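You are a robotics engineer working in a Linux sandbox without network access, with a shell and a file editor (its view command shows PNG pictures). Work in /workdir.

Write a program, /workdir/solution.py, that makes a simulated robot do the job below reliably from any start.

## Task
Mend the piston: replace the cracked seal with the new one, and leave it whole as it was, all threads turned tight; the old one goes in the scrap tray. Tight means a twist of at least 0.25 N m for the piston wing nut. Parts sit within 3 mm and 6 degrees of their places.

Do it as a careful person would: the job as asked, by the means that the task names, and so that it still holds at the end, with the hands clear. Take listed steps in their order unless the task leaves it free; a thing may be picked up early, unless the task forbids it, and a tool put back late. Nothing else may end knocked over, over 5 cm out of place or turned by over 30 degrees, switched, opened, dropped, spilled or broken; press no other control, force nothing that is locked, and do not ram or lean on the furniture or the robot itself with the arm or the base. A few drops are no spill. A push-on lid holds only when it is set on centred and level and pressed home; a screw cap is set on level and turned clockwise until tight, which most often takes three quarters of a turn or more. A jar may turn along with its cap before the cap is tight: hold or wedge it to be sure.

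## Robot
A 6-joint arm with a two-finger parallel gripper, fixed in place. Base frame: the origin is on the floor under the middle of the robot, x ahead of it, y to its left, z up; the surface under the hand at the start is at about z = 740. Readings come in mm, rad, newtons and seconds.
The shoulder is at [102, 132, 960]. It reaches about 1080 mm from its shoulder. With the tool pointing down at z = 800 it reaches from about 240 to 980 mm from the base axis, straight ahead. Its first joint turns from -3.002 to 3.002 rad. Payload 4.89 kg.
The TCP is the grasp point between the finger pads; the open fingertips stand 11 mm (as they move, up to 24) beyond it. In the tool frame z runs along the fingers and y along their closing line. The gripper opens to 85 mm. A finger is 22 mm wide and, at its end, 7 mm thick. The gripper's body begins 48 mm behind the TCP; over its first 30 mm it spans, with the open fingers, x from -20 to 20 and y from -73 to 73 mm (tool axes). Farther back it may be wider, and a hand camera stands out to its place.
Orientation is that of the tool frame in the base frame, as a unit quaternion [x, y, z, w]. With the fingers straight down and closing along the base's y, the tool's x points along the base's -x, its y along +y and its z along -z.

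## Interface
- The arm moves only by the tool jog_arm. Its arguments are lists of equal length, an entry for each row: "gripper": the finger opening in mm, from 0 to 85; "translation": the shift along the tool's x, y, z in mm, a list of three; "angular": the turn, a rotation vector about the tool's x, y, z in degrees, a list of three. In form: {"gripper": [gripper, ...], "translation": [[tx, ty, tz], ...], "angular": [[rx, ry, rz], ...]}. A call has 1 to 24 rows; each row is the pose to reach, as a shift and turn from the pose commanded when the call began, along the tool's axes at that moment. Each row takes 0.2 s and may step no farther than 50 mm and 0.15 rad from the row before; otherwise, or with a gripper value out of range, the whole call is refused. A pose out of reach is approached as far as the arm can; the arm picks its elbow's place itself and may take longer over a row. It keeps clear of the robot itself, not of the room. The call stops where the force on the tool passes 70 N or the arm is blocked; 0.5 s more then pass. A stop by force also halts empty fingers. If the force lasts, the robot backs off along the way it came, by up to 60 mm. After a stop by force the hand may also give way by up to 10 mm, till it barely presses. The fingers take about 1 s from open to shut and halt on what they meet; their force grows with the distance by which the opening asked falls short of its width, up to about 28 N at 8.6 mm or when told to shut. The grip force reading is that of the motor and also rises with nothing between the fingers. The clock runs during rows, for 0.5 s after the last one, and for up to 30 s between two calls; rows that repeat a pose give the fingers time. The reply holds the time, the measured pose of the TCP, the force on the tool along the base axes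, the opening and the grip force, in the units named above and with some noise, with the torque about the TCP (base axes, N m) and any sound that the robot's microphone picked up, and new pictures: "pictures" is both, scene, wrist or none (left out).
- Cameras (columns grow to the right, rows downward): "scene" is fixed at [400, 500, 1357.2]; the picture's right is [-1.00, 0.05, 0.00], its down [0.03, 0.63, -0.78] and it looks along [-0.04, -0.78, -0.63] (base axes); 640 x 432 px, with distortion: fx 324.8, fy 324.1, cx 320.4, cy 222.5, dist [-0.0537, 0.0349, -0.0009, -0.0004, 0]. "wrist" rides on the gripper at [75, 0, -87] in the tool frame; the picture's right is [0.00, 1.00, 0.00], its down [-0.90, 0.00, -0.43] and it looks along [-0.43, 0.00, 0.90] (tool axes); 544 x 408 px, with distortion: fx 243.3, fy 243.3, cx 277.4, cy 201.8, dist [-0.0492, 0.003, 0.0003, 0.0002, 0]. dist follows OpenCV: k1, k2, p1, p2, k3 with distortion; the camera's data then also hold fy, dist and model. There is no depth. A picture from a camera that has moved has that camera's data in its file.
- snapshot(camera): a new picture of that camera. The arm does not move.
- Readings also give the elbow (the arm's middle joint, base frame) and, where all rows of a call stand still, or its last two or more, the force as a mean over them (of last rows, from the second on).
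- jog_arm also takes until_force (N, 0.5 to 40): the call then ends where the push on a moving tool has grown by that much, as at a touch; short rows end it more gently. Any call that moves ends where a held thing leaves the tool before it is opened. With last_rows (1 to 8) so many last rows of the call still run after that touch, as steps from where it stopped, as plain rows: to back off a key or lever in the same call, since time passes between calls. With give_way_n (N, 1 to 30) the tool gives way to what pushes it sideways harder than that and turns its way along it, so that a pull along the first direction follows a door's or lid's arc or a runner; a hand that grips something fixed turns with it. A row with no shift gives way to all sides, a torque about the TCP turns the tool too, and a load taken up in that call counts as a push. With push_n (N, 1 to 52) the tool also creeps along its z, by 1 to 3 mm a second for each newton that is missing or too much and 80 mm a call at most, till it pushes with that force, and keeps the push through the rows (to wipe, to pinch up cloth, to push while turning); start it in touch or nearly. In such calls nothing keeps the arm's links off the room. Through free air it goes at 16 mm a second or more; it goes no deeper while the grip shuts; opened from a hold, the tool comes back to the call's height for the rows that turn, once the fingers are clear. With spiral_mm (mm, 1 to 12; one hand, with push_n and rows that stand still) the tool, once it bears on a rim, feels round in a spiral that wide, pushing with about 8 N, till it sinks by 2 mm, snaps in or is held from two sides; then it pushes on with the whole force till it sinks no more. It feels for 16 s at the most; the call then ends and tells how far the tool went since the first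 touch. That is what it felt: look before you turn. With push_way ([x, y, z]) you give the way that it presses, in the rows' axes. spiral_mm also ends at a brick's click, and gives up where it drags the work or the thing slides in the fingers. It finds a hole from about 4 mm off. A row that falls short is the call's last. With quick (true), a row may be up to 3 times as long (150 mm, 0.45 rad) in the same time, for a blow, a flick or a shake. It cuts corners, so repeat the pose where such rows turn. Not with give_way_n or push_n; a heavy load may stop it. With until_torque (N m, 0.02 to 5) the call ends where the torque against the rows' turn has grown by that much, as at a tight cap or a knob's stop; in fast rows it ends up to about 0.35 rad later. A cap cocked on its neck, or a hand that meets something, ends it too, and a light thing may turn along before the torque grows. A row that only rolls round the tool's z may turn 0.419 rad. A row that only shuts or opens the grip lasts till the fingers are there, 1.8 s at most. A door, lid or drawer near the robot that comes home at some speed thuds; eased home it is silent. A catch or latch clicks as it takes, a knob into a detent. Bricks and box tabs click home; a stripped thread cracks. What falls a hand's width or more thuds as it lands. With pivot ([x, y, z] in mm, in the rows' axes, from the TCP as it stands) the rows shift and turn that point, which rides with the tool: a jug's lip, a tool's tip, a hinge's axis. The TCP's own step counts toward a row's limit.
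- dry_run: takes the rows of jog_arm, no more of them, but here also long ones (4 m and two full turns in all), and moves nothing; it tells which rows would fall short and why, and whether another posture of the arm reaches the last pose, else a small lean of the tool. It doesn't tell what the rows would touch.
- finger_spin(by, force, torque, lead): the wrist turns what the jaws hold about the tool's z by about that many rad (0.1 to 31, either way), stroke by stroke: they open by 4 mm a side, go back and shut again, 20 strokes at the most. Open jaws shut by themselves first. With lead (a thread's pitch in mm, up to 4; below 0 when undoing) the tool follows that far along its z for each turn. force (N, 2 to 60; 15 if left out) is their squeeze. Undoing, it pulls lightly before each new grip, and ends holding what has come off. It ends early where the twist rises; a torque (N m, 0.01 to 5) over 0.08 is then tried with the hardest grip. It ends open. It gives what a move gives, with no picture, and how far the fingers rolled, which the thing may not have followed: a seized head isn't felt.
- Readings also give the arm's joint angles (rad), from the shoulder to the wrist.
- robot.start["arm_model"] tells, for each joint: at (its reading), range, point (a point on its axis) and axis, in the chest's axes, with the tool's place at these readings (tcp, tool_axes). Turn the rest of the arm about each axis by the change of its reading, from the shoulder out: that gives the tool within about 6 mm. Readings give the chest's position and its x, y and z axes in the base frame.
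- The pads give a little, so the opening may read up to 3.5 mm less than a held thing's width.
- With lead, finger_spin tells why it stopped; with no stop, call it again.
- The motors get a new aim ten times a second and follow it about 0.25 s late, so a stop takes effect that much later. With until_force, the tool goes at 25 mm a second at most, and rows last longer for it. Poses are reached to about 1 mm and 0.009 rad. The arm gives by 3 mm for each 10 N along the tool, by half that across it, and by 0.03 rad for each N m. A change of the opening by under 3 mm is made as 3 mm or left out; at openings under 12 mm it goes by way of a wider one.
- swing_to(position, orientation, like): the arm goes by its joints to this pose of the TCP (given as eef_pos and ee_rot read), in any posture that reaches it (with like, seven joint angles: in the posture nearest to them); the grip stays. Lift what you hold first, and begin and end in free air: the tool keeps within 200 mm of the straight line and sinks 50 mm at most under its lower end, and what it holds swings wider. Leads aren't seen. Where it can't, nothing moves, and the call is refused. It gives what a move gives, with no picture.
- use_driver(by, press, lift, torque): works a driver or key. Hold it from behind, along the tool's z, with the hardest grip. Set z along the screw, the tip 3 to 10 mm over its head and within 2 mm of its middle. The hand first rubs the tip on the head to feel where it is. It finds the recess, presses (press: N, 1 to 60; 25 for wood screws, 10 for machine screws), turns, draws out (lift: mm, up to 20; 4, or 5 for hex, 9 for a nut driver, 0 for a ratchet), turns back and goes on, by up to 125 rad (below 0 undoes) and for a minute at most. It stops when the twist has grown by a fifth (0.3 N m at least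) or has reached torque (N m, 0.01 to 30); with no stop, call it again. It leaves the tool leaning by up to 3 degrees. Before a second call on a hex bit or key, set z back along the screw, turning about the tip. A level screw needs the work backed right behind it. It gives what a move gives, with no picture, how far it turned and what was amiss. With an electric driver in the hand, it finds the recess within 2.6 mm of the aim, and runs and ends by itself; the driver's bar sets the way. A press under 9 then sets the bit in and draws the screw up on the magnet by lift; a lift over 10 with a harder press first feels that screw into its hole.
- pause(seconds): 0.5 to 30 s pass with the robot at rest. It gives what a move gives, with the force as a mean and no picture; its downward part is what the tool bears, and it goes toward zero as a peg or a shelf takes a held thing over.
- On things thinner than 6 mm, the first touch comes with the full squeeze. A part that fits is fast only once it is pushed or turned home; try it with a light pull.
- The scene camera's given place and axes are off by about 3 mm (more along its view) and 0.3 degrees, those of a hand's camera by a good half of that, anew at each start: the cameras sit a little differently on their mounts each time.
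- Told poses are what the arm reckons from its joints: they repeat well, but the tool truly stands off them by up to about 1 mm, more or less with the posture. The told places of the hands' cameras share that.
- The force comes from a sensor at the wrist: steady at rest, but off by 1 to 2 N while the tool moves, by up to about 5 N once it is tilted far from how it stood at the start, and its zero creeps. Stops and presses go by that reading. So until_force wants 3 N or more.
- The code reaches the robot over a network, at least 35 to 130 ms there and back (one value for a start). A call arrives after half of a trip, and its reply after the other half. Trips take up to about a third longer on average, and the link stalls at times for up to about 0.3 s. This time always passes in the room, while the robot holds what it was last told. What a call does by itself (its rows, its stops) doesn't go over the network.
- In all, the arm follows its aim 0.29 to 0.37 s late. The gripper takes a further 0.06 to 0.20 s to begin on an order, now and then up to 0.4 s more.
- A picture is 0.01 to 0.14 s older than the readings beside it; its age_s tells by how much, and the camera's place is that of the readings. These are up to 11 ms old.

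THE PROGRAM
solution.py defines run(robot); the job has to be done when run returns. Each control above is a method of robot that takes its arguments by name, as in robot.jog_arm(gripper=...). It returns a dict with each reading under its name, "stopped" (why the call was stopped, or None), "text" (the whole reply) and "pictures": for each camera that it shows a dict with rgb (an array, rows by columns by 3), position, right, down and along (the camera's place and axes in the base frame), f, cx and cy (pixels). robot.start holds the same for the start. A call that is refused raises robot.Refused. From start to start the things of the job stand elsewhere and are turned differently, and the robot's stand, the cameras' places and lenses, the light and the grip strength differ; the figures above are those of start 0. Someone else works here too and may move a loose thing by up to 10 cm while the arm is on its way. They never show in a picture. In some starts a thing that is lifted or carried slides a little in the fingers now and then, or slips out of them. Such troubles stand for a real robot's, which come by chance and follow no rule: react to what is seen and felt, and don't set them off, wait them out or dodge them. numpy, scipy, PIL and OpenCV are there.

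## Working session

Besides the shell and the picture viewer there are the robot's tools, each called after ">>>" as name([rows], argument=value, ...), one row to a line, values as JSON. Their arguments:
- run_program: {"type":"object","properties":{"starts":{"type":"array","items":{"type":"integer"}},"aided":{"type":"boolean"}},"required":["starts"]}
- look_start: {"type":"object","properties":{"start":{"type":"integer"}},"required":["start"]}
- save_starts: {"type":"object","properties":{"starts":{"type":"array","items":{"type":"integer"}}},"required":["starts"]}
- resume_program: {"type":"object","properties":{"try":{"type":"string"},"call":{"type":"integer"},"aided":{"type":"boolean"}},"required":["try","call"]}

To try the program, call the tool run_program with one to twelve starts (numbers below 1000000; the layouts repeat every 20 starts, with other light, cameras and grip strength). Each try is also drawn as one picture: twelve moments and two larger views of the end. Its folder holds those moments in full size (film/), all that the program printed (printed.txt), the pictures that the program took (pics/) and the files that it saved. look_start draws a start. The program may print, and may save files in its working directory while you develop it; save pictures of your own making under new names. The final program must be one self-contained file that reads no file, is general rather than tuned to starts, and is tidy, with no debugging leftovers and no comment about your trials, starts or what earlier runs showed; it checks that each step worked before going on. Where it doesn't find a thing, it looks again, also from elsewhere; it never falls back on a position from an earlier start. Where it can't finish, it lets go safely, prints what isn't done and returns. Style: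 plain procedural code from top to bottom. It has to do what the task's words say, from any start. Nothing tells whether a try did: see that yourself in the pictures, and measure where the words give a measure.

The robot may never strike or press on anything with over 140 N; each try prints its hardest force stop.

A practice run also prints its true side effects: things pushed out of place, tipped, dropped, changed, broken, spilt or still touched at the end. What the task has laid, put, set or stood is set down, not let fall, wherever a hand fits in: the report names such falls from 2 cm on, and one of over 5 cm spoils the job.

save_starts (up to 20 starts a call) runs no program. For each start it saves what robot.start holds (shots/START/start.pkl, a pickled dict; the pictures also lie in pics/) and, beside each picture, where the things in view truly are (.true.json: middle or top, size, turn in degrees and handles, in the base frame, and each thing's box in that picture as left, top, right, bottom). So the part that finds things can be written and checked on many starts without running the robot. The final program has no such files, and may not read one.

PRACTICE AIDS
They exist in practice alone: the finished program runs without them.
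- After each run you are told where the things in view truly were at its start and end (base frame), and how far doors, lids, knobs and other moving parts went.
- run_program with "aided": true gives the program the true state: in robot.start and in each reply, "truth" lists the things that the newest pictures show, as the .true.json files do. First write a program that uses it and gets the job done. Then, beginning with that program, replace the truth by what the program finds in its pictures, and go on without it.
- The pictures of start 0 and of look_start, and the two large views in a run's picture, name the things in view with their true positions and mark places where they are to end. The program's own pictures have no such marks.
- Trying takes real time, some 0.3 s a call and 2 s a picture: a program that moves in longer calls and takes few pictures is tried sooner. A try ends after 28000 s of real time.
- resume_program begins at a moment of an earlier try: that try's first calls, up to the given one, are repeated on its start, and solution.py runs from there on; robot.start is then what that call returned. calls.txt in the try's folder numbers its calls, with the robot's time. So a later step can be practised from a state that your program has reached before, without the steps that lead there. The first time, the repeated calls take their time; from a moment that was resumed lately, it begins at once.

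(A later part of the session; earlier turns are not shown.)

```bash
cd /workdir; sed -n 420,760p dev/prog.py
```

```text
    return peaks(score * (abs(distance(grid, 0) - 630) < 330), grid, 0.08, 60)


def fit_piston(job, view, span):
    origin = at_height(job.piston, job.table)
    outline = unhidden([circle(*ring) for ring in HEAD_RINGS], HEAD_BODY, view.position - origin)
    return fit_outline([(view, outline, circle(16.5, 127))], origin, np.eye(3), 3,
                       dict(x=(span, span / 8), y=(span, span / 8), z=(span, span / 2)))


def find_piston(job):
    """Pick likely places out of both cameras' pictures, and look at each from above."""
    for turn in (None, 0.0, -0.7, 0.7, -1.4, 1.4):
        if turn is not None:
            travel(job, 600 * heading(turn), OVERVIEW, middle_yaw(heading(turn)))
        views = [make_view(job.robot.snapshot(camera='scene')['pictures']['scene']), look(job)]
        for place in piston_places(job, views, (0, 0), 1000):
            travel(job, within_reach(job, place, OVERVIEW), OVERVIEW, middle_yaw(place))
            view = look(job)
            for job.piston in piston_places(job, [view], place, 160)[:1]:
                fit = fit_piston(job, view, 16)
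                if fit.quality > 0.1:
                    job.piston = fit.place[:2]
                    return
    raise GiveUp('the piston was not found')


def measure_piston(job):
    """See the piston closely from four sides. That tells its axis, and how far the camera is off its told place."""
    for attempt in range(3):
        views, middle = [], middle_yaw(job.piston) + 0.4 * attempt
        for turn, aside in ((1.6, 0), (0, 0), (0, 70), (-1.6, 0)):
            travel(job, job.piston - aside * heading(middle + turn), OVER_ROD, middle + turn)
            views.append(look(job))
        places = [fit_piston(job, view, 8).place for view in views]

        def misses(guess):
            rows = []
            for view, place in zip(views, places):
                miss = place + view.hand.axes[:, :2] @ guess[3:] - guess[:3]
                ray = (place - view.position) / distance(place, view.position)
                rows.append(miss - 0.9 * (miss @ ray) * ray)  # a picture tells little along its line of sight
            return np.concatenate(rows)

        result = least_squares(misses, [*np.mean(places, 0), 0, 0], loss='soft_l1', f_scale=0.3)
        job.piston = result.x[:2]
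        if abs(result.fun).max() < 0.7:
            job.table, job.camera_error = result.x[2], np.append(result.x[3:], 0)
            return
    raise GiveUp('the piston could not be measured')


def feel_top(job, lowest, highest, yaw, force):
    """Press on the stack with the fingertips astride the rod. Returns the height at which they bear, or 0."""
    move(job, job.piston, hand_height(job), yaw)
    set_opening(job, 18)
    start, tip = hand_height(job), tip_length(18)
    reply = move(job, job.piston, highest + tip + 7, step=12, until_force=force)
    if not reply['stopped']:
        reply = move(job, job.piston, lowest + tip - 5 - force / 3, step=1.5, rest=2, until_force=force)
    top = hand_height(job) - tip if reply['stopped'] else 0.0
    rise(job, start)
    return top


def measure_height(job, nut):
    """The nut's top as felt settles the table's height and the camera's last error."""
    if not find_on_rod(job, nut, nut.seat + 2):
        raise GiveUp('the wing nut was not found')
    job.table += nut.foot[2] - nut.seat
    job.camera_error[2] -= nut.foot[2] - nut.seat
    nut.foot[2] = nut.seat


def find_on_rod(job, part, highest=ROD_TOP):
    """Look for a part on the rod, between its seat and highest, and feel how high it sits."""
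    span = (highest - part.seat) / 2
    for turn in (0.0, 1.2, -1.2):
        yaw = middle_yaw(job.piston) + turn
        travel(job, job.piston - 35 * heading(yaw), OVER_ROD + 15, yaw)
        origin = at_height(job.piston, job.table + part.seat + span)
        fit = fit_part(job, [look(job)], part, origin, x=(1, 1), y=(1, 1), z=(span + 1, 1.5), **any_spin(part))
        if fit.found:
            yaw = nut_yaw(job, bearing(fit.axes[:, 0]), 0)
            level = feel_top(job, part.seat + part.face - 2, highest + part.face, yaw, 5) - part.face
            if level > part.seat - 7:
                note_pose(part, 'rod', at_height(job.piston, level), fit.axes)
                return True
    return False


# ---------------------------------------------------------------- finding things on the table

def find_tray(job, views):
    grid = make_grid(job.piston, 360, 1.5)
    orange = (colour_plan(job, views, grid, TRAY_RIM - 2, 'orange')[0] > 0.5).astype(np.uint8)
    orange = cv2.morphologyEx(orange, cv2.MORPH_CLOSE, np.ones((5, 5), np.uint8))
    orange = cv2.morphologyEx(orange, cv2.MORPH_OPEN, np.ones((2, 2), np.uint8))
    for contour in cv2.findContours(orange, cv2.RETR_EXTERNAL, cv2.CHAIN_APPROX_SIMPLE)[0]:
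        centre, size, angle = cv2.minAreaRect(grid[contour[:, 0, 1], contour[:, 0, 0]].astype(np.float32))
        if 90 < min(size) and max(size) < 128 and cv2.contourArea(contour) * 1.5 ** 2 > 0.6 * np.prod(size):
            job.tray = SimpleNamespace(xy=np.array(centre), axes=level_axes(np.radians(angle))[:2, :2],
                                       half=np.minimum(size, 110) / 2)
            return True
    return False


def in_tray(job, xy):
    return (abs((xy - job.tray.xy) @ job.tray.axes) < job.tray.half - 10).all()


def floor_at(job, xy):
    return TRAY_FLOOR if in_tray(job, xy) else 0.0


def other_loose_parts(job, part):
    return [other for other in job.parts if other.where == 'table' and other is not part]


def likely_places(job, views, part):
    """Patches on the table of this part's colour and size, the nearest to where it was first."""
    radius = max(SHAPES[part.name]['width'] / 2, 20)
    own = colour_plan(job, views, job.grid, 15, part.colour)
    score = job.tabletop * (ring_share(own, CELL, 0, radius) - 2 * ring_share(own, CELL, radius + 8, radius + 17))
    for other in other_loose_parts(job, part):
        if other.colour == part.colour:
            score[distance(job.grid, other.xy) < other.width / 2 + 8] = 0
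    return sorted(peaks(score, job.grid, 0.1, radius + 12), key=lambda place: distance(place, part.xy))


def resting_axes(part):
    """Ways in which a loose part may lie: flat either way up, on its side, or leaning on something."""
    spins = np.arange(0, np.pi, np.pi / 8) if part.name == 'wing nut' else [0]
    leans = np.arange(5 if part.name == 'follower' else 9) * np.pi / 8  # the follower is the same either way up
    return [Rotation.from_euler('ZYZ', [way, lean, spin]).as_matrix() for lean in leans for spin in spins
            for way in np.linspace(0, 2 * np.pi, int(20 * np.sin(lean)) + 1, endpoint=False)]


def corners(part):
    """The outermost points of a part, in its own axes."""
    wings = [[(side * radius, 0, height) for radius, height in WING_PROFILE] for side in (1, -1)]
    return np.vstack([circle(*ring)[0] for ring in part.rings] + (wings if part.name == 'wing nut' else []))


def fit_any_pose(job, views, part, xy):
    """The pose of a loose part whose middle is near xy."""
    fits, points = [], corners(part)
    for axes in resting_axes(part):
        origin = at_height(xy - axes[:2, 2] * part.height / 2, job.table + floor_at(job, xy) - (points @ axes[2]).min())
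        fits.append(fit_part(job, views, part, origin, axes, refine=0, x=(7.5, 2.5), y=(7.5, 2.5)))
    fits = sorted(fits, key=lambda fit: -fit.quality)[:6]
    freedom = dict(x=(0, 3), y=(0, 3), z=(0, 4), rx=(0, 0.25), ry=(0, 0.25), rz=(0, 0.25))
    for keep in (2, 1):
        fits = [fit_part(job, views, part, fit.place, fit.axes, refine=1, **freedom) for fit in fits]
        fits = sorted(fits, key=lambda fit: -fit.quality)[:keep]
    return fits[0]


def see_on_table(job, part, span):
    """Look whether a part lies as noted, and note its place more exactly."""
    spin = any_spin(part) if part.axes[2, 2] > 0.99 else {}
    fit = fit_part(job, [look(job)], part, part.foot + [0, 0, job.table], part.axes, x=(span, 1.5), y=(span, 1.5), **spin)
    note_pose(part, 'table' if fit.found else 'lost', fit.place - [0, 0, job.table], fit.axes)
    return fit.found


def look_round(job, centre, height, turns):
    """Views of a place with the wrist at these turns from the middle of its range."""
    views, xy = [], within_reach(job, centre, height)
    for turn in turns:
        travel(job, xy, height, middle_yaw(xy) + np.clip(wrap(turn), -2.9, 2.9))
        views.append(look(job))
    return views


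def survey(job):
    """Map the table round the piston: bare wood, the tray and the leaflet. Returns the views."""
    for shift in (0, -100, 100):
        views = look_round(job, job.piston + shift * heading(middle_yaw(job.piston) + np.pi / 2), OVERVIEW, (0, 1.9, -1.9))
        near = at_height(make_grid(job.piston, 150, 5), job.table)
        job.wood = np.median(np.vstack([sample(view.tones, project(view, near))[in_sight(view, near)]
                                        for view in views]), 0)
        if find_tray(job, views):
            break
    else:
        raise GiveUp('the scrap tray was not found')
    job.grid = make_grid(job.piston, 360, CELL)
    wood = np.max([colour_plan(job, [view], job.grid, 0, 'wood')[0] for view in views], 0)
    job.bare = ring_mean(wood, CELL, 0, 7) > 0.6
    known = job.bare | (distance(job.grid, job.tray.xy) < 70) | (distance(job.grid, job.piston) < 70)
    job.tabletop = ring_mean(ring_mean(known, CELL, 0, 45) > 0.01, CELL, 0, 48) > 0.99
    white = ring_mean(colour_plan(job, views, job.grid, 0, 'white')[0], CELL, 0, 12)
    job.leaflet = job.grid[::5, ::5][((white > 0.5) & ~job.tabletop)[::5, ::5]]
    return views


def locate(job, part, xy):
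    """Look at a place from three sides, and note the part's pose if it lies there."""
    away = bearing(xy - job.piston) - middle_yaw(xy) if distance(xy, job.piston) < 130 else 0.0
    views = look_round(job, xy, OVER_ROD, away + np.array([-1.4, 0, 1.4]))
    for place in likely_places(job, views, part):
        if distance(place, xy) < 60:
            fit = fit_any_pose(job, views, part, place)
            if fit.found and fit.quality > 0.22:
                foot, floor = fit.place - [0, 0, job.table], floor_at(job, place)
                if fit.axes[2, 2] > 0.98 and foot[2] < floor + 4:
                    foot[2], fit.axes = floor, level_axes(bearing(fit.axes[:, 0]))
                note_pose(part, 'table', foot, fit.axes)
                return True
    return False


def find_on_table(job, part):
    """Look for a loose part all round the piston, then where it was, then from further to each side."""
    if any(locate(job, part, place) for place in likely_places(job, survey(job), part) + [part.xy]):
        return True
    for way in np.arange(4) * np.pi / 2:
        views = look_round(job, job.piston + 170 * heading(way), OVERVIEW, [0])
        if any(locate(job, part, place) for place in likely_places(job, views, part)):
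            return True
    return False


# ---------------------------------------------------------------- room for the hand

def box_points(low, high):
    return np.array(list(itertools.product(*[np.linspace(a, b, int((b - a) / 9) + 2) for a, b in zip(low, high)])))


def hand_points(opening):
    """Points all over the fingers, their links, the body and the camera, in the tool's axes."""
    inner = opening / 2
    side = np.vstack([
        box_points((-11, inner, 0), (11, inner + 8, tip_length(opening))), box_points((-11, inner, -18), (11, inner + 14, 0)),
        box_points((-19, inner, -48), (19, inner + 30, -18)), box_points((-20, 0, -85), (20, 73, -48))])
    return np.vstack([side, side * [1, -1, 1], *[circle(40, z)[0, ::2] for z in (-82, -105, -130)],
                      box_points((-58, -20, -122), (-40, 20, -80)), box_points((40, -16, -110), (96, 16, -80))])


def wrist_joints(job, pos, axes):
    """Points along the wrist, from the hand to the forearm's end."""
    last = pos - np.outer([150, 195, 242], axes[:, 2])
    across = np.append(heading(bearing(last[2] - job.shoulder) + np.pi / 2), 0)
    inward = np.cross(across, axes[:, 2])
    first = last[2] + 100 * inward / distance(inward, 0)
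    return np.vstack([last, first, first - 127 * across])


def clearance(points, columns):
    points = points[:, None]
    return np.maximum(distance(points[..., :2], columns[:, :2]) - columns[:, 2], points[..., 2] - columns[:, 3]).min()


def obstacles(job, part):
    """Everything but this part as upright columns: x, y, radius, height."""
    stacked = [other.seat + other.height for other in job.parts if other.where == 'rod' and other is not part]
    stack = (28, max(stacked)) if stacked else (23, 85)
    columns = [(*job.piston, *column) for column in ((6, ROD_TOP), stack, (36, 34), (50, 8))]
    columns += [(*other.xy, max(other.width / 2, 24), other.height) for other in other_loose_parts(job, part)]
    rim = box_points(2 - job.tray.half, job.tray.half - 2)
    rim = rim[(abs(rim) > job.tray.half - 3).any(1)] @ job.tray.axes.T + job.tray.xy
    return np.array(columns + [(*xy, 3, TRAY_RIM) for xy in rim] + [(*xy, 8, 200) for xy in job.leaflet])


def grip_height(part, tilt):
    """How high the middle of the grip is over the part's foot, and how far down the fingers it lies from the TCP."""
    return 5.5 + 11 * abs(np.sin(tilt)), tip_length(part.width) - 4 / np.cos(tilt)


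def grip_plan(job, part, xy, yaws=None, tilts=(0.0, 0.2, 0.35, 0.5, 0.65), spare=12):
    """The pose for gripping a part at xy that leaves the hand most room, with the first of the tilts that will do."""
    columns, points, middle = obstacles(job, part), hand_points(part.width + spare), middle_yaw(xy)
    close = columns[distance(columns[:, :2], xy) < max(200, distance(job.piston, xy) + 1)]
    yaws = middle + (np.linspace(-2.8, 2.8, 29) if yaws is None else np.clip(wrap(np.subtract(yaws, middle)), -2.9, 2.9))
    plans = []
    for tilt in tilts:
        for yaw in yaws:
            axes, (up, along) = hand_axes(yaw, tilt), grip_height(part, tilt)
            pos = at_height(xy, floor_at(job, xy) + up) - axes[:, 2] * along
            wrist = wrist_joints(job, pos, axes)
            stretch = distance(wrist[3] + [0, 0, job.table], job.shoulder)
            room = min(clearance(points @ axes.T + pos, close), clearance(wrist, columns) - 55, wrist[:, 2].min() - 75,
                       REACH - stretch, stretch - 230, 20)
            score = 3 * min(room, 6) + 0.3 * room - 2 * abs(yaw - middle) - 25 * abs(tilt - tilts[0])
            if part.where == 'table':  # a tumbled part is righted by leaning the hand back
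                score += 8 * heading(yaw) @ part.axes[:2, 2]
            plans.append(SimpleNamespace(xy=pos[:2], height=pos[2], yaw=yaw, tilt=tilt, room=room, score=score))
        if max(plan.room for plan in plans) > 8:
            break
    return max(plans, key=lambda plan: plan.score)


def free_place(job, part):
    """A place on bare wood with room round it, near the piston and rather on the robot's side."""
    room = CELL * cv2.distanceTransform(job.bare.astype(np.uint8), cv2.DIST_L2, 5)
    for x, y, radius, _ in obstacles(job, part):
        room = np.minimum(room, distance(job.grid, (x, y)) - radius)
    apart, reach = distance(job.grid, job.piston), distance(job.grid, 0)
    score = np.minimum(room, 58) - 0.08 * apart - 0.06 * np.maximum(reach - distance(job.piston, 0), 0)
    score[(apart < 110) | (abs(reach - 610) > 270) | (room < part.width / 2 + 12)] = -99
    if score.max() == -99:
        raise GiveUp(f'there is no room to set the {part.name} down')
    return peaks(score, job.grid, -99, 1000)[0]


# ---------------------------------------------------------------- taking and setting down

def close_on(job, part):
    """Grip a part, and note how it hangs: how far down its foot is, and at which tilt of the hand it is level."""
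    width = set_opening(job, part.width - 13)
    if not -4.5 < width - part.width < 2.5:
        part.where = 'lost'
        set_opening(job, part.width + 14)
        raise Mishap(f'the fingers did not close on the {part.name}')
    job.held, part.where, part.hang = part, 'hand', hand_height(job) - part.foot[2]
    yaw, tilt = hand_angles(job)
    lean = np.arctan2(heading(yaw) @ part.axes[:2, 2], part.axes[2, 2])
    part.level_tilt = tilt - (lean if lean > -2.4 else lean + 2 * np.pi)
    if abs(part.level_tilt) < 0.1 and not part.by_wings:
        part.level_tilt = 0.0


def let_go(job, spare):
    part, job.held = job.held, None
    set_opening(job, part.width + spare)


def set_down(job, part, xy, spare=12):
    """Lower a part until it bears, as level as the hand can hold it; from there it settles on its foot."""
    plan = grip_plan(job, part, xy, tilts=[np.clip(part.level_tilt, -1.05, 0.65)], spare=spare)
    doubt = 24 if plan.tilt else 8
    if plan.tilt:
        travel(job, plan.xy, OVER_ROD, plan.yaw)
    travel(job, plan.xy, plan.height + doubt + 24, plan.yaw, plan.tilt)
    move(job, plan.xy, plan.height + doubt, step=12, until_force=6)
    reply = move(job, plan.xy, plan.height - 8, step=2, rest=2, until_force=4)
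    if not reply['stopped'] or hand_height(job) > plan.height + doubt + 4:
        raise Mishap(f'the {part.name} did not come to rest where it should')
    let_go(job, spare)
    note_pose(part, 'lost', at_height(xy, floor_at(job, xy)))
    rise(job, plan.height + 50)
```

```bash
cd /workdir; sed -n 760,1050p dev/prog.py; cat dev/harness.py dev/dropcfg.py dev/drop.py dev/ov.py dev/fits.py dev/dropsum.sh dev/build.sh
```

```text
    rise(job, plan.height + 50)
    if plan.tilt:
        rise(job, OVER_ROD)
        move(job, plan.xy, OVER_ROD, tilt=0.0)
    elif not see_on_table(job, part, 9):
        raise Mishap(f'the {part.name} does not lie where it was set down')


def park(job, part):
    for _ in range(3):
        xy = free_place(job, part)
        travel(job, xy, OVER_ROD, middle_yaw(xy))
        patch = make_grid(xy, 36, CELL)
        things, seen = colour_plan(job, [look(job)], patch, 8, 'tan', 'brass', 'steel', 'black', 'orange')
        if things.sum() < 0.05 * seen.sum():
            return set_down(job, part, xy)
        job.bare &= distance(job.grid, xy) > 30
    raise GiveUp(f'there is no clear place for the {part.name}')


def scrap(job, part):
    away = job.tray.xy - job.piston
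    middle = middle_yaw(job.tray.xy)
    yaw = middle + np.clip(wrap(bearing(away) - middle), -2.7, 2.7)
    travel(job, job.tray.xy - 70 * heading(yaw), OVER_ROD + 30, yaw)
    if not find_tray(job, [look(job)]):
        survey(job)
    set_down(job, part, job.tray.xy, spare=8)
    if not in_tray(job, part.xy):
        raise Mishap('the cracked seal is not in the tray')


def pick_up(job, part):
    """Take a loose part: across the way it leans, and a nut with its wings between the fingers or by their tips."""
    yaws, options = None, {}
    if part.name == 'wing nut':
        yaws = bearing(part.axes[:, 0]) + np.pi * (np.array([0, 1]) + part.by_wings / 2)
    elif abs(part.axes[2, 2]) < 0.98:
        yaws = bearing(part.axes[:, 2]) + np.array([0, np.pi])
    if part.axes[2, 2] < -0.5:  # upside down: the further the hand leans now, the further it can turn the part
        options = dict(tilts=[0.65, 0.5, 0.35, 0.2, 0.0])
    plan, seen_at = grip_plan(job, part, part.xy, yaws, **options), part.xy
    set_opening(job, part.width + 12)
    travel(job, plan.xy, plan.height + 45, plan.yaw, plan.tilt)
    if not see_on_table(job, part, 4.5):
        raise Mishap(f'the {part.name} is no longer where it was')
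    move(job, plan.xy + part.xy - seen_at, plan.height, step=8, until_force=6)
    if hand_height(job) > plan.height + 6:
        part.where = 'lost'
        raise Mishap(f'the fingers met something on their way to the {part.name}')
    close_on(job, part)
    rise(job, plan.height + 32, step=15)


def take_off(job, part):
    """Draw a part up off the rod."""
    set_opening(job, part.width + 14)
    travel(job, job.piston, OVER_ROD, middle_yaw(job.piston))
    if move(job, job.piston, part.foot[2] + 2 + tip_length(part.width), step=12, until_force=8)['stopped']:
        part.where = 'lost'
        raise Mishap(f'the fingers met something on their way to the {part.name}')
    close_on(job, part)
    move(job, job.piston, OVER_ROD, step=8)


def find_lost(job, part):
    """A part that was lost near the rod may be on it; else it lies on the table."""
    set_opening(job, 70)
    if distance(part.xy, job.piston) < 30 and find_on_rod(job, part):
        return
    if not (find_on_table(job, part) or find_on_rod(job, part)):
        raise GiveUp(f'the {part.name} was not found')


# ---------------------------------------------------------------- building up

def hold_over_rod(job, part, yaw):
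    """See how the part sits in the fingers, and bring its bore over the rod. Returns the hand's place for that."""
    across = heading(yaw + np.pi / 2)
    travel(job, job.piston + 55 * across * np.copysign(1, (job.pos[:2] - job.piston) @ across), OVER_ROD, yaw)
    views, frame = [look(job)], job.axes * [1, -1, -1]
    freedom = dict(rz=(0.3, 0.15)) if part.name == 'wing nut' else dict(ry=(0.2, 0.1))
    fit = fit_part(job, views, part, job.pos - frame[:, 2] * part.hang, frame=frame, x=(6, 0.5), y=(1, 1), **freedom)
    if not fit.found or abs(fit.x) > 2.5 or fit.axes[2, 2] < np.cos(0.1):
        park(job, part)
        raise Mishap(f'the {part.name} has shifted in the fingers')
    xy = job.piston - fit.x * heading(yaw)
    move(job, xy, OVER_ROD)
    move(job, xy, ROD_TOP - part.bore + part.hang + 5, step=12)
    return xy


def put_on(job, part):
    """Slide a part down the rod and press it home."""
    yaw, entry = middle_yaw(job.piston), ROD_TOP - part.bore + part.hang
    xy = hold_over_rod(job, part, yaw)
    if move(job, xy, entry - 12, step=2, rest=2, until_force=14)['stopped'] and hand_height(job) > entry - 8:
        send(job, [(*job.aim, job.opening)] * 2, push_n=14, spiral_mm=4)
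        if hand_height(job) > entry - 8:
            rise(job, OVER_ROD, step=10)
            park(job, part)
            raise Mishap(f'the {part.name} did not go onto the rod')
    move(job, job.aim[0][:2], part.seat + part.hang - 4, step=5, rest=2, until_force=20)
    let_go(job, 14)
    part.where, part.xy = 'lost', job.piston
    top = part.seat + part.height
    move(job, job.piston, top + 45)
    for force in (20, 40):
        if abs(feel_top(job, top, top, yaw, force) - top) < 1.5:
            note_pose(part, 'rod', at_height(job.piston, part.seat))
            return
    raise Mishap(f'the {part.name} does not sit on its seat')


# ---------------------------------------------------------------- the wing nut

def nut_yaw(job, wings, way):
    """The yaw that has the wings between the fingers and leaves the wrist half a turn: way is 1 to screw on, -1 off."""
    middle = middle_yaw(job.piston)
    return middle + np.clip(way * np.pi / 2 + wrap(wings - middle - way * np.pi / 2, np.pi), -2.9, 2.9)


def on_thread(job, pos):
    """Pull lightly on the gripped nut, whose grip rests at pos."""
    return send(job, [(pos + [0, 0, 5], job.aim[1], 10)] * 3)['contact_force'][2] < -4.5


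def unscrew(job, nut):
    """Turn the nut by half turns until it comes away. One that only lies on the rod's end must not be turned."""
    yaw, level = nut_yaw(job, bearing(nut.axes[:, 0]), -1), nut.foot[2]
    nut.where, nut.hang, nut.level_tilt = 'lost', 1.5 + tip_length(nut.width), 0.0
    set_opening(job, 58)
    travel(job, job.piston, OVER_ROD, yaw)
    for stroke in range(20):
        move(job, job.piston, level + nut.hang, yaw, step=15)
        turn = np.pi if stroke else 0.0
        level = min(level + PITCH * turn / (2 * np.pi), ROD_TOP)
        pos = at_height(job.piston, job.table + level + nut.hang)
        send(job, [(*job.aim, 10)] + roll_rows(job, -turn, pos, 10, 0.39 if stroke > 1 else 0.16), until_torque=1.5)
        if not on_thread(job, pos):
            job.held, nut.where = nut, 'hand'
            move(job, job.piston, OVER_ROD, step=10)
            return
        send(job, [(pos, job.aim[1], 10)] + roll_rows(job, hand_angles(job)[0] - yaw, pos, 58))
    raise GiveUp('the wing nut does not come off')


def start_thread(job, nut, yaw):
    """Set the nut on the rod's end and give it its first half turn. Returns the hand's height after that."""
    xy = hold_over_rod(job, nut, yaw)
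    off_centre = (xy - job.piston) @ heading(yaw)
    for _ in range(2):
        move(job, xy, ROD_TOP + nut.hang - 7, step=1.5, rest=2, until_force=4)
        level = job.pos[2] - PITCH / 2
        send(job, [(at_height(job.piston + off_centre * heading(turn), level - 1.5), hand_axes(turn), 10)
                   for turn in np.linspace(yaw, yaw - np.pi, 24)], until_torque=0.5)
        if on_thread(job, at_height(job.aim[0][:2], level)):
            job.held, nut.where, nut.xy = None, 'lost', job.piston
            return level
        rise(job, ROD_TOP + nut.hang + 5)
        move(job, xy, ROD_TOP + nut.hang + 5, yaw)
    rise(job, OVER_ROD)
    park(job, nut)
    raise Mishap('the wing nut did not take the thread')


def screw_on(job, nut):
    """Run the nut down by half turns, then tighten it by small steps until the twist is well over what is asked."""
    yaw = nut_yaw(job, job.first_wings + 0.05, 1)
    level = start_thread(job, nut, yaw)
    for stroke in range(1, 18):
        pos = at_height(job.piston, level - min(stroke - 1, 11) * PITCH / 2)
        send(job, [(at_height(job.aim[0][:2], pos[2]), job.aim[1], opening) for opening in (10, 58)]
             + roll_rows(job, hand_angles(job)[0] - yaw, pos, 58))
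        move(job, job.piston, pos[2] - job.table, yaw)
        rows = [(*job.aim, 10)] * 2 + roll_rows(job, np.pi, pos - [0, 0, PITCH / 2], 10, 0.39 if stroke < 11 else 0.16)
        if send(job, rows, until_torque=0.5)['stopped']:
            break
    for _ in range(20):
        twist = send(job, roll_rows(job, 0.04, job.aim[0], 10)[1:] * 4)['wrist_torque'][2]
        if twist > TIGHT:
            break
    set_opening(job, 58)
    if not (find_on_rod(job, nut) and twist > TIGHT and abs(nut.foot[2] - nut.seat) < 2):
        raise Mishap('the wing nut is not down and tight')


# ---------------------------------------------------------------- the job

def bring(job, part, deliver):
    """Take a part from wherever it is and deliver it, starting afresh after a mishap."""
    for _ in range(14):
        try:
            if part.where == 'lost':
                find_lost(job, part)
            if part.where == 'rod':
                (unscrew if part.name == 'wing nut' else take_off)(job, part)
            elif part.where == 'table':
                pick_up(job, part)
            if not part.level_tilt:
                return deliver(job, part)
            park(job, part)  # it had tumbled or lay in a tight spot, so it is first set down properly
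        except Mishap as mishap:
            print(f'Trying again: {mishap}.')
            rise(job, OVER_ROD, step=15)
    raise GiveUp(f'the {part.name} could not be handled')


def make_part(name, seat, where, xy):
    part = SimpleNamespace(name=name, seat=seat, **SHAPES[name])
    note_pose(part, where, at_height(xy, seat))
    return part


def is_cracked(job, seal):
    """The cracked seal has gone dark; a sound one is tan."""
    travel(job, job.piston, OVER_ROD, middle_yaw(job.piston))
    view, face = look(job), circle(17, seal.height) + at_height(job.piston, job.table + seal.seat)
    return colour_at(job, view, face, 'black', 'steel').mean() > colour_at(job, view, face, 'tan').mean()


def mend(job):
    find_piston(job)
    measure_piston(job)
    stack = [make_part(name, seat, 'rod', job.piston) for name, seat in STACK]
    nut, new_seal = stack[0], make_part('seal', 0, 'lost', job.piston)
    job.parts = stack + [new_seal]
    measure_height(job, nut)
    job.first_wings = bearing(nut.axes[:, 0])
    if not find_on_table(job, new_seal):
        raise GiveUp('the new seal was not found')

    parked = []
    for part in stack:
        if part.name == 'seal' and is_cracked(job, part):
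            break
        bring(job, part, park)
        parked.append(part)
    else:
        raise GiveUp('neither seal looks cracked')
    old_seal, old_seal.colour, new_seal.seat = part, 'black', part.seat
    bring(job, old_seal, scrap)
    job.to_do.remove('scrap the cracked seal')

    bring(job, new_seal, put_on)
    job.to_do.remove('fit the new seal')
    for part in reversed(parked[1:]):
        bring(job, part, put_on)
    job.to_do.remove('put the other parts back')
    bring(job, nut, screw_on)
    job.to_do.remove('tighten the wing nut')

    if not (find_on_table(job, old_seal) and in_tray(job, old_seal.xy)):
        job.to_do.append('scrap the cracked seal')
        bring(job, old_seal, scrap)
        job.to_do.clear()


def withdraw(job):
    """Set down what the hand still holds, and lift it clear."""
    try:
        if job.held:
            rise(job, OVER_ROD, step=10)
            park(job, job.held)
    except (Mishap, GiveUp) as trouble:
        print(f'While letting go: {trouble}.')
    if job.held:
        move(job, job.pos[:2], job.held.hang - 5, step=5, until_force=5)
    job.held = None
    set_opening(job, max(job.opening, min(job.reply['width'] + 12, 85)))
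    rise(job, OVERVIEW - 60)


def run(robot):
    pos, axes = read_pose(robot.start)
    job = SimpleNamespace(
        robot=robot, reply=robot.start, pos=pos, axes=axes, aim=(pos, axes), opening=85.0, held=None,
        table=ROUGH_TABLE, wood=USUAL_WOOD, camera_error=np.zeros(3), piston=pos[:2], parts=[],
        shoulder=np.add(robot.start['chest position'], robot.start['arm_model']['point'][0]),
        to_do=['scrap the cracked seal', 'fit the new seal', 'put the other parts back', 'tighten the wing nut'])
    try:
        mend(job)
    except (Mishap, GiveUp, robot.Refused) as trouble:
        print(f'Stopping: {trouble}. Not done: {", ".join(job.to_do)}.')
    else:
        print('The piston is mended.')
    withdraw(job)


# ================= dev harness =================
import pickle as _pk, inspect as _in, time as _tm
_LOG=[]; _TR=open('trace.txt','w'); _S=SimpleNamespace(job=None,truth=[],reply=None)
def _r(v):
    if isinstance(v,SimpleNamespace): return {k:_r(x) for k,x in vars(v).items() if k not in('axes','rings','rgb','light','tones','turn')}
    if isinstance(v,np.ndarray): return v.round(2).tolist() if v.size<7 else '..'
    if isinstance(v,(float,np.floating)): return round(float(v),2)
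    if isinstance(v,(list,tuple)): return [_r(x) for x in v[:5]]
    if isinstance(v,np.bool_): return bool(v)
    return v
def _t(*a):
    print('%6.1f c%d p%d'%(_S.reply['time_s'],_S.calls,len(_LOG)-1),*a,file=_TR,flush=True)
def _who():
    return '<'.join(f.function for f in _in.stack()[2:] if f.function in globals() and f.function[0]!='_' and f.function not in('send','move','look','run','mend','bring','travel'))
class _Robot:
    def __init__(s,r): s.r=r; s.start=r.start; s.Refused=r.Refused; _S.reply=r.start; _S.calls=0
    def snapshot(s,camera):
        _S.calls+=1; r=s.r.snapshot(camera=camera); pic=dict(r['pictures'][camera]); pic.pop('rgb'); _S.truth=[t for t in r.get('truth',[]) if 'centre' in t]
        cv2.imwrite('d%03d.png'%len(_LOG),r['pictures'][camera]['rgb'][...,::-1]); j=_S.job
        _LOG.append(dict(tag=_who(),pic=pic,truth=_S.truth,pos=j.pos,axes=j.axes,width=j.reply['width'],t=j.reply['time_s'],held=j.held and j.held.name,table=j.table,piston=j.piston,cam=j.camera_error.copy(),wood=j.wood))
        _pk.dump(_LOG,open('log.pkl','wb')); return r
    def jog_arm(s,**k):
        if '_inject' in globals(): k=_inject(s,k,_who()) or k
        _S.calls+=1; r=_S.reply=s.r.jog_arm(**k)
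        if r['stopped'] or 'heard' in r['text']: _t('   jog',_who(),r['eef_pos'],r['contact_force'],r['wrist_torque'][2],r['width'],(r['stopped'] or '')[:60],[l for l in r['text'].split('\n') if 'heard' in l or 'went since' in l])
        return r
def _trace(name,show):
    f=globals()[name]
    def _g(*a,**k):
        out=f(*a,**k); _t(name,*show(out,*a,**k)); return out
    globals()[name]=_g
_N={'wing nut':'piston wing nut','follower':'brass follower','spacer':'piston spacer','seal':'seal'}
def _err(fit,part):
    c=[t for t in _S.truth if t['name'].endswith(_N[part.name])]
    if not c: return None
    mid=fit.place+fit.axes[:,2]*part.height/2; t=min(c,key=lambda t:distance(mid,t['centre']))
    return _r(mid-t['centre']),t['tilt']
_fp=fit_part
def fit_part(job,views,part,*a,**k):
    o=_fp(job,views,part,*a,**k)
    if k.get('refine',3)==3: _t('fit_part',_who().split('<')[:2],part.name,_r(o),'ERR',_err(o,part))
    return o
def _anyshow(o,job,views,part,xy):
    _LOG[-1].setdefault('fits',[]).append((part.name,part.colour,xy,o)); _pk.dump(_LOG,open('log.pkl','wb'))
    return part.name,_r(xy),'q',_r(o.quality),'col',_r(o.colour),_r(o.place),'lean',round(np.degrees(np.arccos(o.axes[2,2]))),'ERR',_err(o,part)
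_trace('fit_any_pose',_anyshow)
_trace('fit_piston',lambda o,*a:(_r(o),))
_trace('measure_height',lambda o,job,*a:(_r(job.piston),_r(job.table),_r(job.camera_error)))
_ls=least_squares
def least_squares(*a,**k):
    r=_ls(*a,**k); _t('calib',_r(r.x),'miss',_r(abs(r.fun).max())); return r
_trace('feel_top',lambda o,job,h,*a:(_r(o),_r(h)))
_trace('on_thread',lambda o,job,*a:(o,job.reply['contact_force'],job.reply['width']))
_trace('find_tray',lambda o,job,*a:(o,o and _r(job.tray),[t['centre'] for t in _S.truth if 'tray' in t['name']]))
_trace('likely_places',lambda o,job,v,part:(part.name,_r(o)))
_trace('grip_plan',lambda o,job,part,*a,**k:(part.name,_r(o)))
_trace('close_on',lambda o,job,part,*a:(part.name,job.reply['width'],_r(part.hang),_r(part.level_tilt),job.reply['contact_force']))
_trace('bring',lambda o,job,part,d:(part.name,d.__name__,'DONE'))
_mend=mend
def mend(job):
    _S.job=job; _mend(job)
_print=print
def print(*a,**k):
    _print(*a,**k)
    if 'file' not in k: _t('PRINT',*a)
_run=run
def run(robot):
    _run(_Robot(robot)); _print('calls',_S.calls,'pics',len(_LOG),'t',_S.reply['time_s'])

SEED=0; KINDS=['high','high','edge','flip','tray']; AGAIN=2

def _mend(job):
    rng=np.random.default_rng(int(abs(job.pos[0]*100+job.pos[1]*7))+SEED)
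    find_piston(job); measure_piston(job)
    stack=[make_part(name,seat,'rod',job.piston) for name,seat in STACK]
    nut,new_seal=stack[0],make_part('seal',0,'lost',job.piston)
    job.parts=stack+[new_seal]; measure_height(job,nut); find_on_table(job,new_seal)
    stack[4].colour='black'
    def fumble(job,part):
        kind=rng.choice(KINDS); way=rng.uniform(0,2*np.pi)
        if kind=='high':
            xy=job.piston+rng.uniform(10,90)*heading(way); travel(job,xy,OVER_ROD,middle_yaw(xy)+rng.uniform(-1,1),rng.uniform(-.3,.3))
        elif kind=='tray':
            xy=job.tray.xy+rng.uniform(20,70)*heading(way); xy=within_reach(job,xy,OVER_ROD); travel(job,xy,OVER_ROD,middle_yaw(xy)); move(job,xy,100)
        else:
            xy=free_place(job,part); plan=grip_plan(job,part,xy,tilts=[-1.05]); travel(job,plan.xy,OVER_ROD,plan.yaw)
            move(job,plan.xy,OVER_ROD,tilt=-1.6 if kind=='edge' else -2.0)
            if kind=='edge': move(job,plan.xy,130)
        xy=job.pos[:2]; let_go(job,25); part.where,part.xy='lost',xy; _t('DROP',part.name,part.colour,kind,_r(xy))
        rise(job,OVER_ROD); move(job,job.aim[0][:2],OVER_ROD,tilt=0.0)
    order=stack+[stack[i] for i in rng.permutation(5)[:AGAIN]]; gone=[]
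    for part in order:
        if any(part is g for g in gone): continue
        try:
            bring(job,part,fumble); bring(job,part,park)
            t=min([t for t in _S.truth if t['name'].endswith(_N[part.name])],key=lambda t:distance(np.array(t['centre'][:2]),part.xy))
            _t('RESULT',part.name,part.colour,t['name'],t['tilt'],round(distance(np.array(t['centre'][:2]),part.xy),1))
        except GiveUp as e:
            _t('RESULT GIVEUP',part.name,e); gone.append(part); part.where='gone'; withdraw(job)
def print(*a,**k):
    if 'file' in k: _print(*a,**k)
    else: _t('PRINT',*a)
import sys,pickle,numpy as np,cv2
sys.path.insert(0,'/workdir/dev')
from prog import *
def load(run):
    return pickle.load(open(f'/workdir/runs/{run}/log.pkl','rb'))
def view_of(run,i,L=None,cam=None):
    L=L or load(run); e=L[i]; pic=dict(e['pic']); pic['rgb']=cv2.imread(f'/workdir/runs/{run}/d{i:03d}.png')[...,::-1]
    hand=SimpleNamespace(pos=e['pos'],axes=e['axes'],opening=e['width'],holding=e['held'] is not None)
    return make_view(pic,hand,e['axes']@(L[-1]['cam'] if cam is None else cam)),pic['rgb'],e
def crop(view,rgb,centre,pts=None,half=45,s=6):
    c=project(view,np.array(centre,float)); x0,y0=(c-half).astype(int)
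    im=cv2.warpAffine(np.ascontiguousarray(rgb[...,::-1]),np.array([[s,0,-x0*s],[0,s,-y0*s]],float),(2*half*s,2*half*s),flags=cv2.INTER_CUBIC)
    if pts is not None:
        for p in project(view,pts): cv2.circle(im,tuple(((p-[x0,y0])*s).round().astype(int).tolist()),1,(255,0,0),-1)
    return im
def job_of(e,L):
    tr=[t for x in L for t in x['truth'] if t['name']=='scrap tray'][0]
    return SimpleNamespace(table=740.0,wood=L[-1]['wood'],piston=L[-1]['piston'],parts=[],
        tray=SimpleNamespace(xy=np.array(tr['centre'][:2]),axes=level_axes(np.radians(tr['yaw']))[:2,:2],half=np.array([55,50.])))
def drawn(view,rgb,part,fit,size=300):
    o=part_outlines(part,(view.position-fit.place)@fit.axes,fit.axes[2])[0][0]@fit.axes.T+fit.place
    c=fit.place+fit.axes[:,2]*part.height/2; h=int(9500/distance(view.position,c))
    return cv2.resize(crop(view,rgb,c,o,half=h,s=max(2,round(size/2/h))),(size,size),interpolation=cv2.INTER_AREA)
# usage: fits.py out.png run:pic run:pic ...   shows the three views of each any-pose fit
import sys; sys.path.insert(0,'/workdir/dev')
from ov import *
rows=[]
for a in sys.argv[2:]:
    run,i=a.split(':'); i=int(i); L=load(run); name,colour,xy,fit=L[i]['fits'][0]; part=make_part(name,0,'lost',np.zeros(2))
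    ims=[drawn(*view_of(run,j,L)[:2],part,fit,260) for j in (i-2,i-1,i)]
    cv2.putText(ims[0],'%s q%.2f c%.2f l%d'%(a[9:],fit.quality,fit.colour,np.degrees(np.arccos(fit.axes[2,2]))),(3,16),0,0.5,(0,255,255),1); rows.append(np.hstack(ims))
if len(rows)%2: rows.append(rows[0]*0)
cv2.imwrite(sys.argv[1],np.vstack([np.hstack(rows[i:i+2]) for i in range(0,len(rows),2)]))
#!/bin/bash
# usage: dropsum.sh run
for d in runs/$1*; do echo "=== $d"; grep -E "DROP|RESULT|PRINT|fit_any_pose|close_on|passed|blocked" $d/trace.txt | sed "s/'//g; s/Trying again: //; s/fit_any_pose/ANY/" | cut -c1-${2:-150}; done
#!/bin/sh
cd /workdir; cat dev/prog.py dev/harness.py $1 > solution.py; python3 -c "import ast;ast.parse(open('solution.py').read())"
```

```bash
cd /workdir; ls runs | tail -20; dev/dropsum.sh 020_start8 140 | head -90
```

```text
015_start17
016_start17
017_start17
018_start17
019_start0
019_start1
019_start12
019_start17
019_start2
019_start3
019_start4
019_start5
019_start6
019_start7
019_start8
019_start9
020_start10
020_start14
020_start3
020_start8
=== runs/020_start8
  52.4 c34 p13 ANY seal [736.76, 101.1] q 0.48 col 0.97 [737.13, 100.93, 741.27] lean 1 ERR ([-0.93, -0.17, 1.27], 0)
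 190.4 c94 p13 DROP wing nut brass high [739.6, -123.9]
 215.4 c110 p19 ANY wing nut [670.76, -111.9] q 0.29 col 0.0 [661.25, -102.56, 745.74] lean 80 ERR ([-3.85, 2.44, -1.24], 130)
 245.4 c125 p26 ANY wing nut [670.76, -111.9] q 0.27 col 0.0 [661.86, -101.98, 745.38] lean 74 ERR ([-3.93, 2.59, -0.54], 130)
 264.8 c134 p30 ANY wing nut [670.76, -111.9] q 0.27 col 0.0 [660.5, -102.52, 749.58] lean 77 ERR ([-4.52, 2.75, 3.11], 130)
 284.8 c143 p34 ANY wing nut [670.76, -111.9] q 0.29 col 0.0 [660.92, -102.97, 744.93] lean 80 ERR ([-4.14, 2.1, -2.0], 130)
 304.2 c152 p38 ANY wing nut [673.76, -111.9] q 0.29 col 0.0 [661.29, -103.4, 745.08] lean 80 ERR ([-3.48, 2.07, -1.85], 130)
 322.1 c159 p41 RESULT GIVEUP wing nut the wing nut was not found
 333.8 c165 p41 close_on follower 40.8 24.1 0.0 [-0.4, 0.2, -0.4]
 345.2 c170 p41 DROP follower brass edge [747.9, -210.4]
 374.9 c187 p47 ANY follower [670.76, -111.9] q 0.21 col 0.57 [669.77, -113.95, 761.33] lean 65 ERR ([-225.5, 2.49, 3.44], 90)
 389.4 c194 p50 ANY follower [898.76, -120.9] q 0.4 col 0.85 [900.54, -122.82, 758.73] lean 89 ERR ([-0.97, 0.5, -1.2], 90)
 399.4 c200 p51 close_on follower 41.5 4.77 -1.55 [-0.5, 0.3, -0.3]
 449.3 c228 p58 ANY follower [748.76, -210.9] q 0.56 col 0.65 [747.74, -209.07, 742.11] lean 7 ERR ([-1.01, 0.38, 2.07], 180)
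 462.6 c234 p59 close_on follower 41.5 23.4 0.0 [-0.8, 0.3, 0.0]
 477.2 c245 p61 RESULT follower brass brass follower 180 0.5
 487.9 c250 p61 close_on seal 55.8 21.7 0.0 [0.6, 2.9, 0.5]
 493.5 c253 p61 DROP seal tan high [820.0, -122.0]
 539.2 c278 p70 ANY seal [910.76, -147.9] q 0.36 col 0.56 [907.49, -146.21, 734.1] lean 15 ERR None
 551.3 c283 p71 PRINT the seal is no longer where it was.
 591.0 c301 p77 ANY seal [910.76, -147.9] q 0.36 col 0.58 [907.49, -146.39, 734.99] lean 15 ERR None
 603.0 c306 p78 PRINT the seal is no longer where it was.
 642.5 c324 p84 ANY seal [910.76, -147.9] q 0.36 col 0.55 [908.13, -146.17, 734.52] lean 13 ERR None
 654.7 c329 p85 PRINT the seal is no longer where it was.
 694.3 c347 p91 ANY seal [910.76, -147.9] q 0.36 col 0.57 [907.43, -146.83, 735.19] lean 15 ERR None
 700.6 c351 p92 PRINT the seal is no longer where it was.
 740.1 c369 p98 ANY seal [910.76, -147.9] q 0.36 col 0.56 [908.44, -146.22, 734.38] lean 13 ERR None
 751.1 c375 p99 close_on seal 54.7 26.42 0.23 [0.2, 0.1, -0.6]
 795.4 c403 p106 ANY seal [757.76, -198.9] q 0.35 col 0.48 [755.4, -198.26, 755.88] lean 178 ERR None
 807.5 c409 p107 close_on seal 54.7 8.02 -2.52 [-1.7, 1.8, 2.7]
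 854.0 c437 p114 ANY seal [826.76, -36.9] q 0.34 col 0.72 [822.59, -36.03, 738.19] lean 14 ERR ([-0.85, -0.74, -5.03], 171)
 859.5 c441 p115 PRINT the seal is no longer where it was.
 885.7 c457 p121 ANY seal [826.76, -36.9] q 0.33 col 0.73 [822.78, -36.81, 737.25] lean 10 ERR ([-0.97, -0.56, -5.86], 171)
 892.1 c461 p122 PRINT the seal is no longer where it was.
 919.6 c477 p128 ANY seal [826.76, -36.9] q 0.34 col 0.73 [822.64, -36.46, 737.37] lean 11 ERR ([-1.09, -1.01, -5.77], 171)
 926.0 c481 p129 PRINT the seal is no longer where it was.
 953.4 c497 p135 ANY seal [826.76, -36.9] q 0.34 col 0.73 [822.88, -36.25, 738.04] lean 12 ERR ([-0.83, -0.92, -5.11], 171)
 959.0 c501 p136 PRINT the seal is no longer where it was.
 986.7 c517 p142 ANY seal [826.76, -36.9] q 0.34 col 0.74 [822.55, -35.84, 739.18] lean 15 ERR ([-0.69, -0.39, -4.07], 171)
 995.7 c521 p143 PRINT the seal is no longer where it was.
1024.6 c537 p149 ANY seal [826.76, -36.9] q 0.35 col 0.74 [822.58, -36.22, 738.0] lean 14 ERR ([-0.77, -0.82, -5.23], 171)
1029.8 c540 p149    jog pick_up [826.4, -32.2, 831.7] [0.0, 2.6, -1.0] 0.0 68.3 stopped in row 3: the force on the tool passed its limit at 
1029.8 c540 p149 PRINT the hand did not get where it should.
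1035.6 c544 p149    jog pick_up [828.7, -32.0, 826.4] [0.9, 2.7, 1.1] -0.02 68.0 stopped in row 3: the force on the tool passed its limit at
1035.6 c544 p149 PRINT the hand did not get where it should.
1041.2 c548 p149    jog pick_up [827.0, -33.4, 832.2] [-0.4, 1.8, -0.3] -0.06 68.0 stopped in row 3: the force on the tool passed its limit 
1041.2 c548 p149 PRINT the hand did not get where it should.
1043.2 c549 p149 RESULT GIVEUP seal the seal could not be handled
1054.1 c555 p149 close_on spacer 43.9 22.9 0.0 [-0.1, 1.0, -0.6]
1066.1 c560 p149 DROP spacer steel edge [748.2, -209.8]
1112.1 c584 p158 ANY spacer [877.76, -81.9] q 0.32 col 0.88 [888.81, -86.9, 761.55] lean 81 ERR ([-3.37, 2.61, 1.37], 90)
1122.7 c590 p159 close_on spacer 45.2 1.45 -1.42 [-0.5, 0.4, -0.9]
1172.1 c618 p166 ANY spacer [745.76, -213.9] q 0.61 col 1.0 [745.68, -214.9, 765.61] lean 171 ERR None
1185.5 c624 p167 close_on spacer 45.2 -0.31 -2.48 [-1.4, 1.3, 2.0]
1232.5 c652 p174 ANY spacer [676.76, -27.9] q 0.32 col 0.99 [673.36, -42.2, 763.26] lean 98 ERR ([-0.95, -3.44, -0.4], 90)
1245.6 c658 p175 close_on spacer 45.2 -0.46 -1.71 [-0.8, 1.1, -1.0]
1296.2 c686 p182 ANY spacer [745.76, -213.9] q 0.56 col 1.0 [746.51, -212.36, 741.22] lean 4 ERR ([0.1, 0.83, 1.19], 0)
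1310.5 c692 p183 close_on spacer 45.2 22.5 0.0 [-0.8, 0.7, -1.4]
1323.7 c703 p185 RESULT spacer steel piston spacer 0 0.5
1333.8 c708 p185 close_on seal 55.1 22.0 0.0 [-1.0, 0.4, -0.1]
1344.5 c713 p185 DROP seal black edge [673.7, -197.8]
1373.0 c730 p191 ANY seal [652.76, -228.9] q 0.29 col 1.0 [653.62, -229.99, 734.33] lean 9 ERR None
1383.6 c736 p192 close_on seal 55.1 20.7 0.0 [-0.3, 0.7, -0.5]
```

```bash
cd /workdir; python3 dev/fits.py a.png 020_start8:19 020_start8:70 020_start8:106 020_start8:114 020_start8:166 020_start8:158 020_start8:191 020_start8:183
```

```text
Traceback (most recent call last):
  File "/workdir/dev/fits.py", line 6, in <module>
    run,i=a.split(':'); i=int(i); L=load(run); name,colour,xy,fit=L[i]['fits'][0]; part=make_part(name,0,'lost',np.zeros(2))
                                                                  ~~~~^^^^^^^^
KeyError: 'fits'
```

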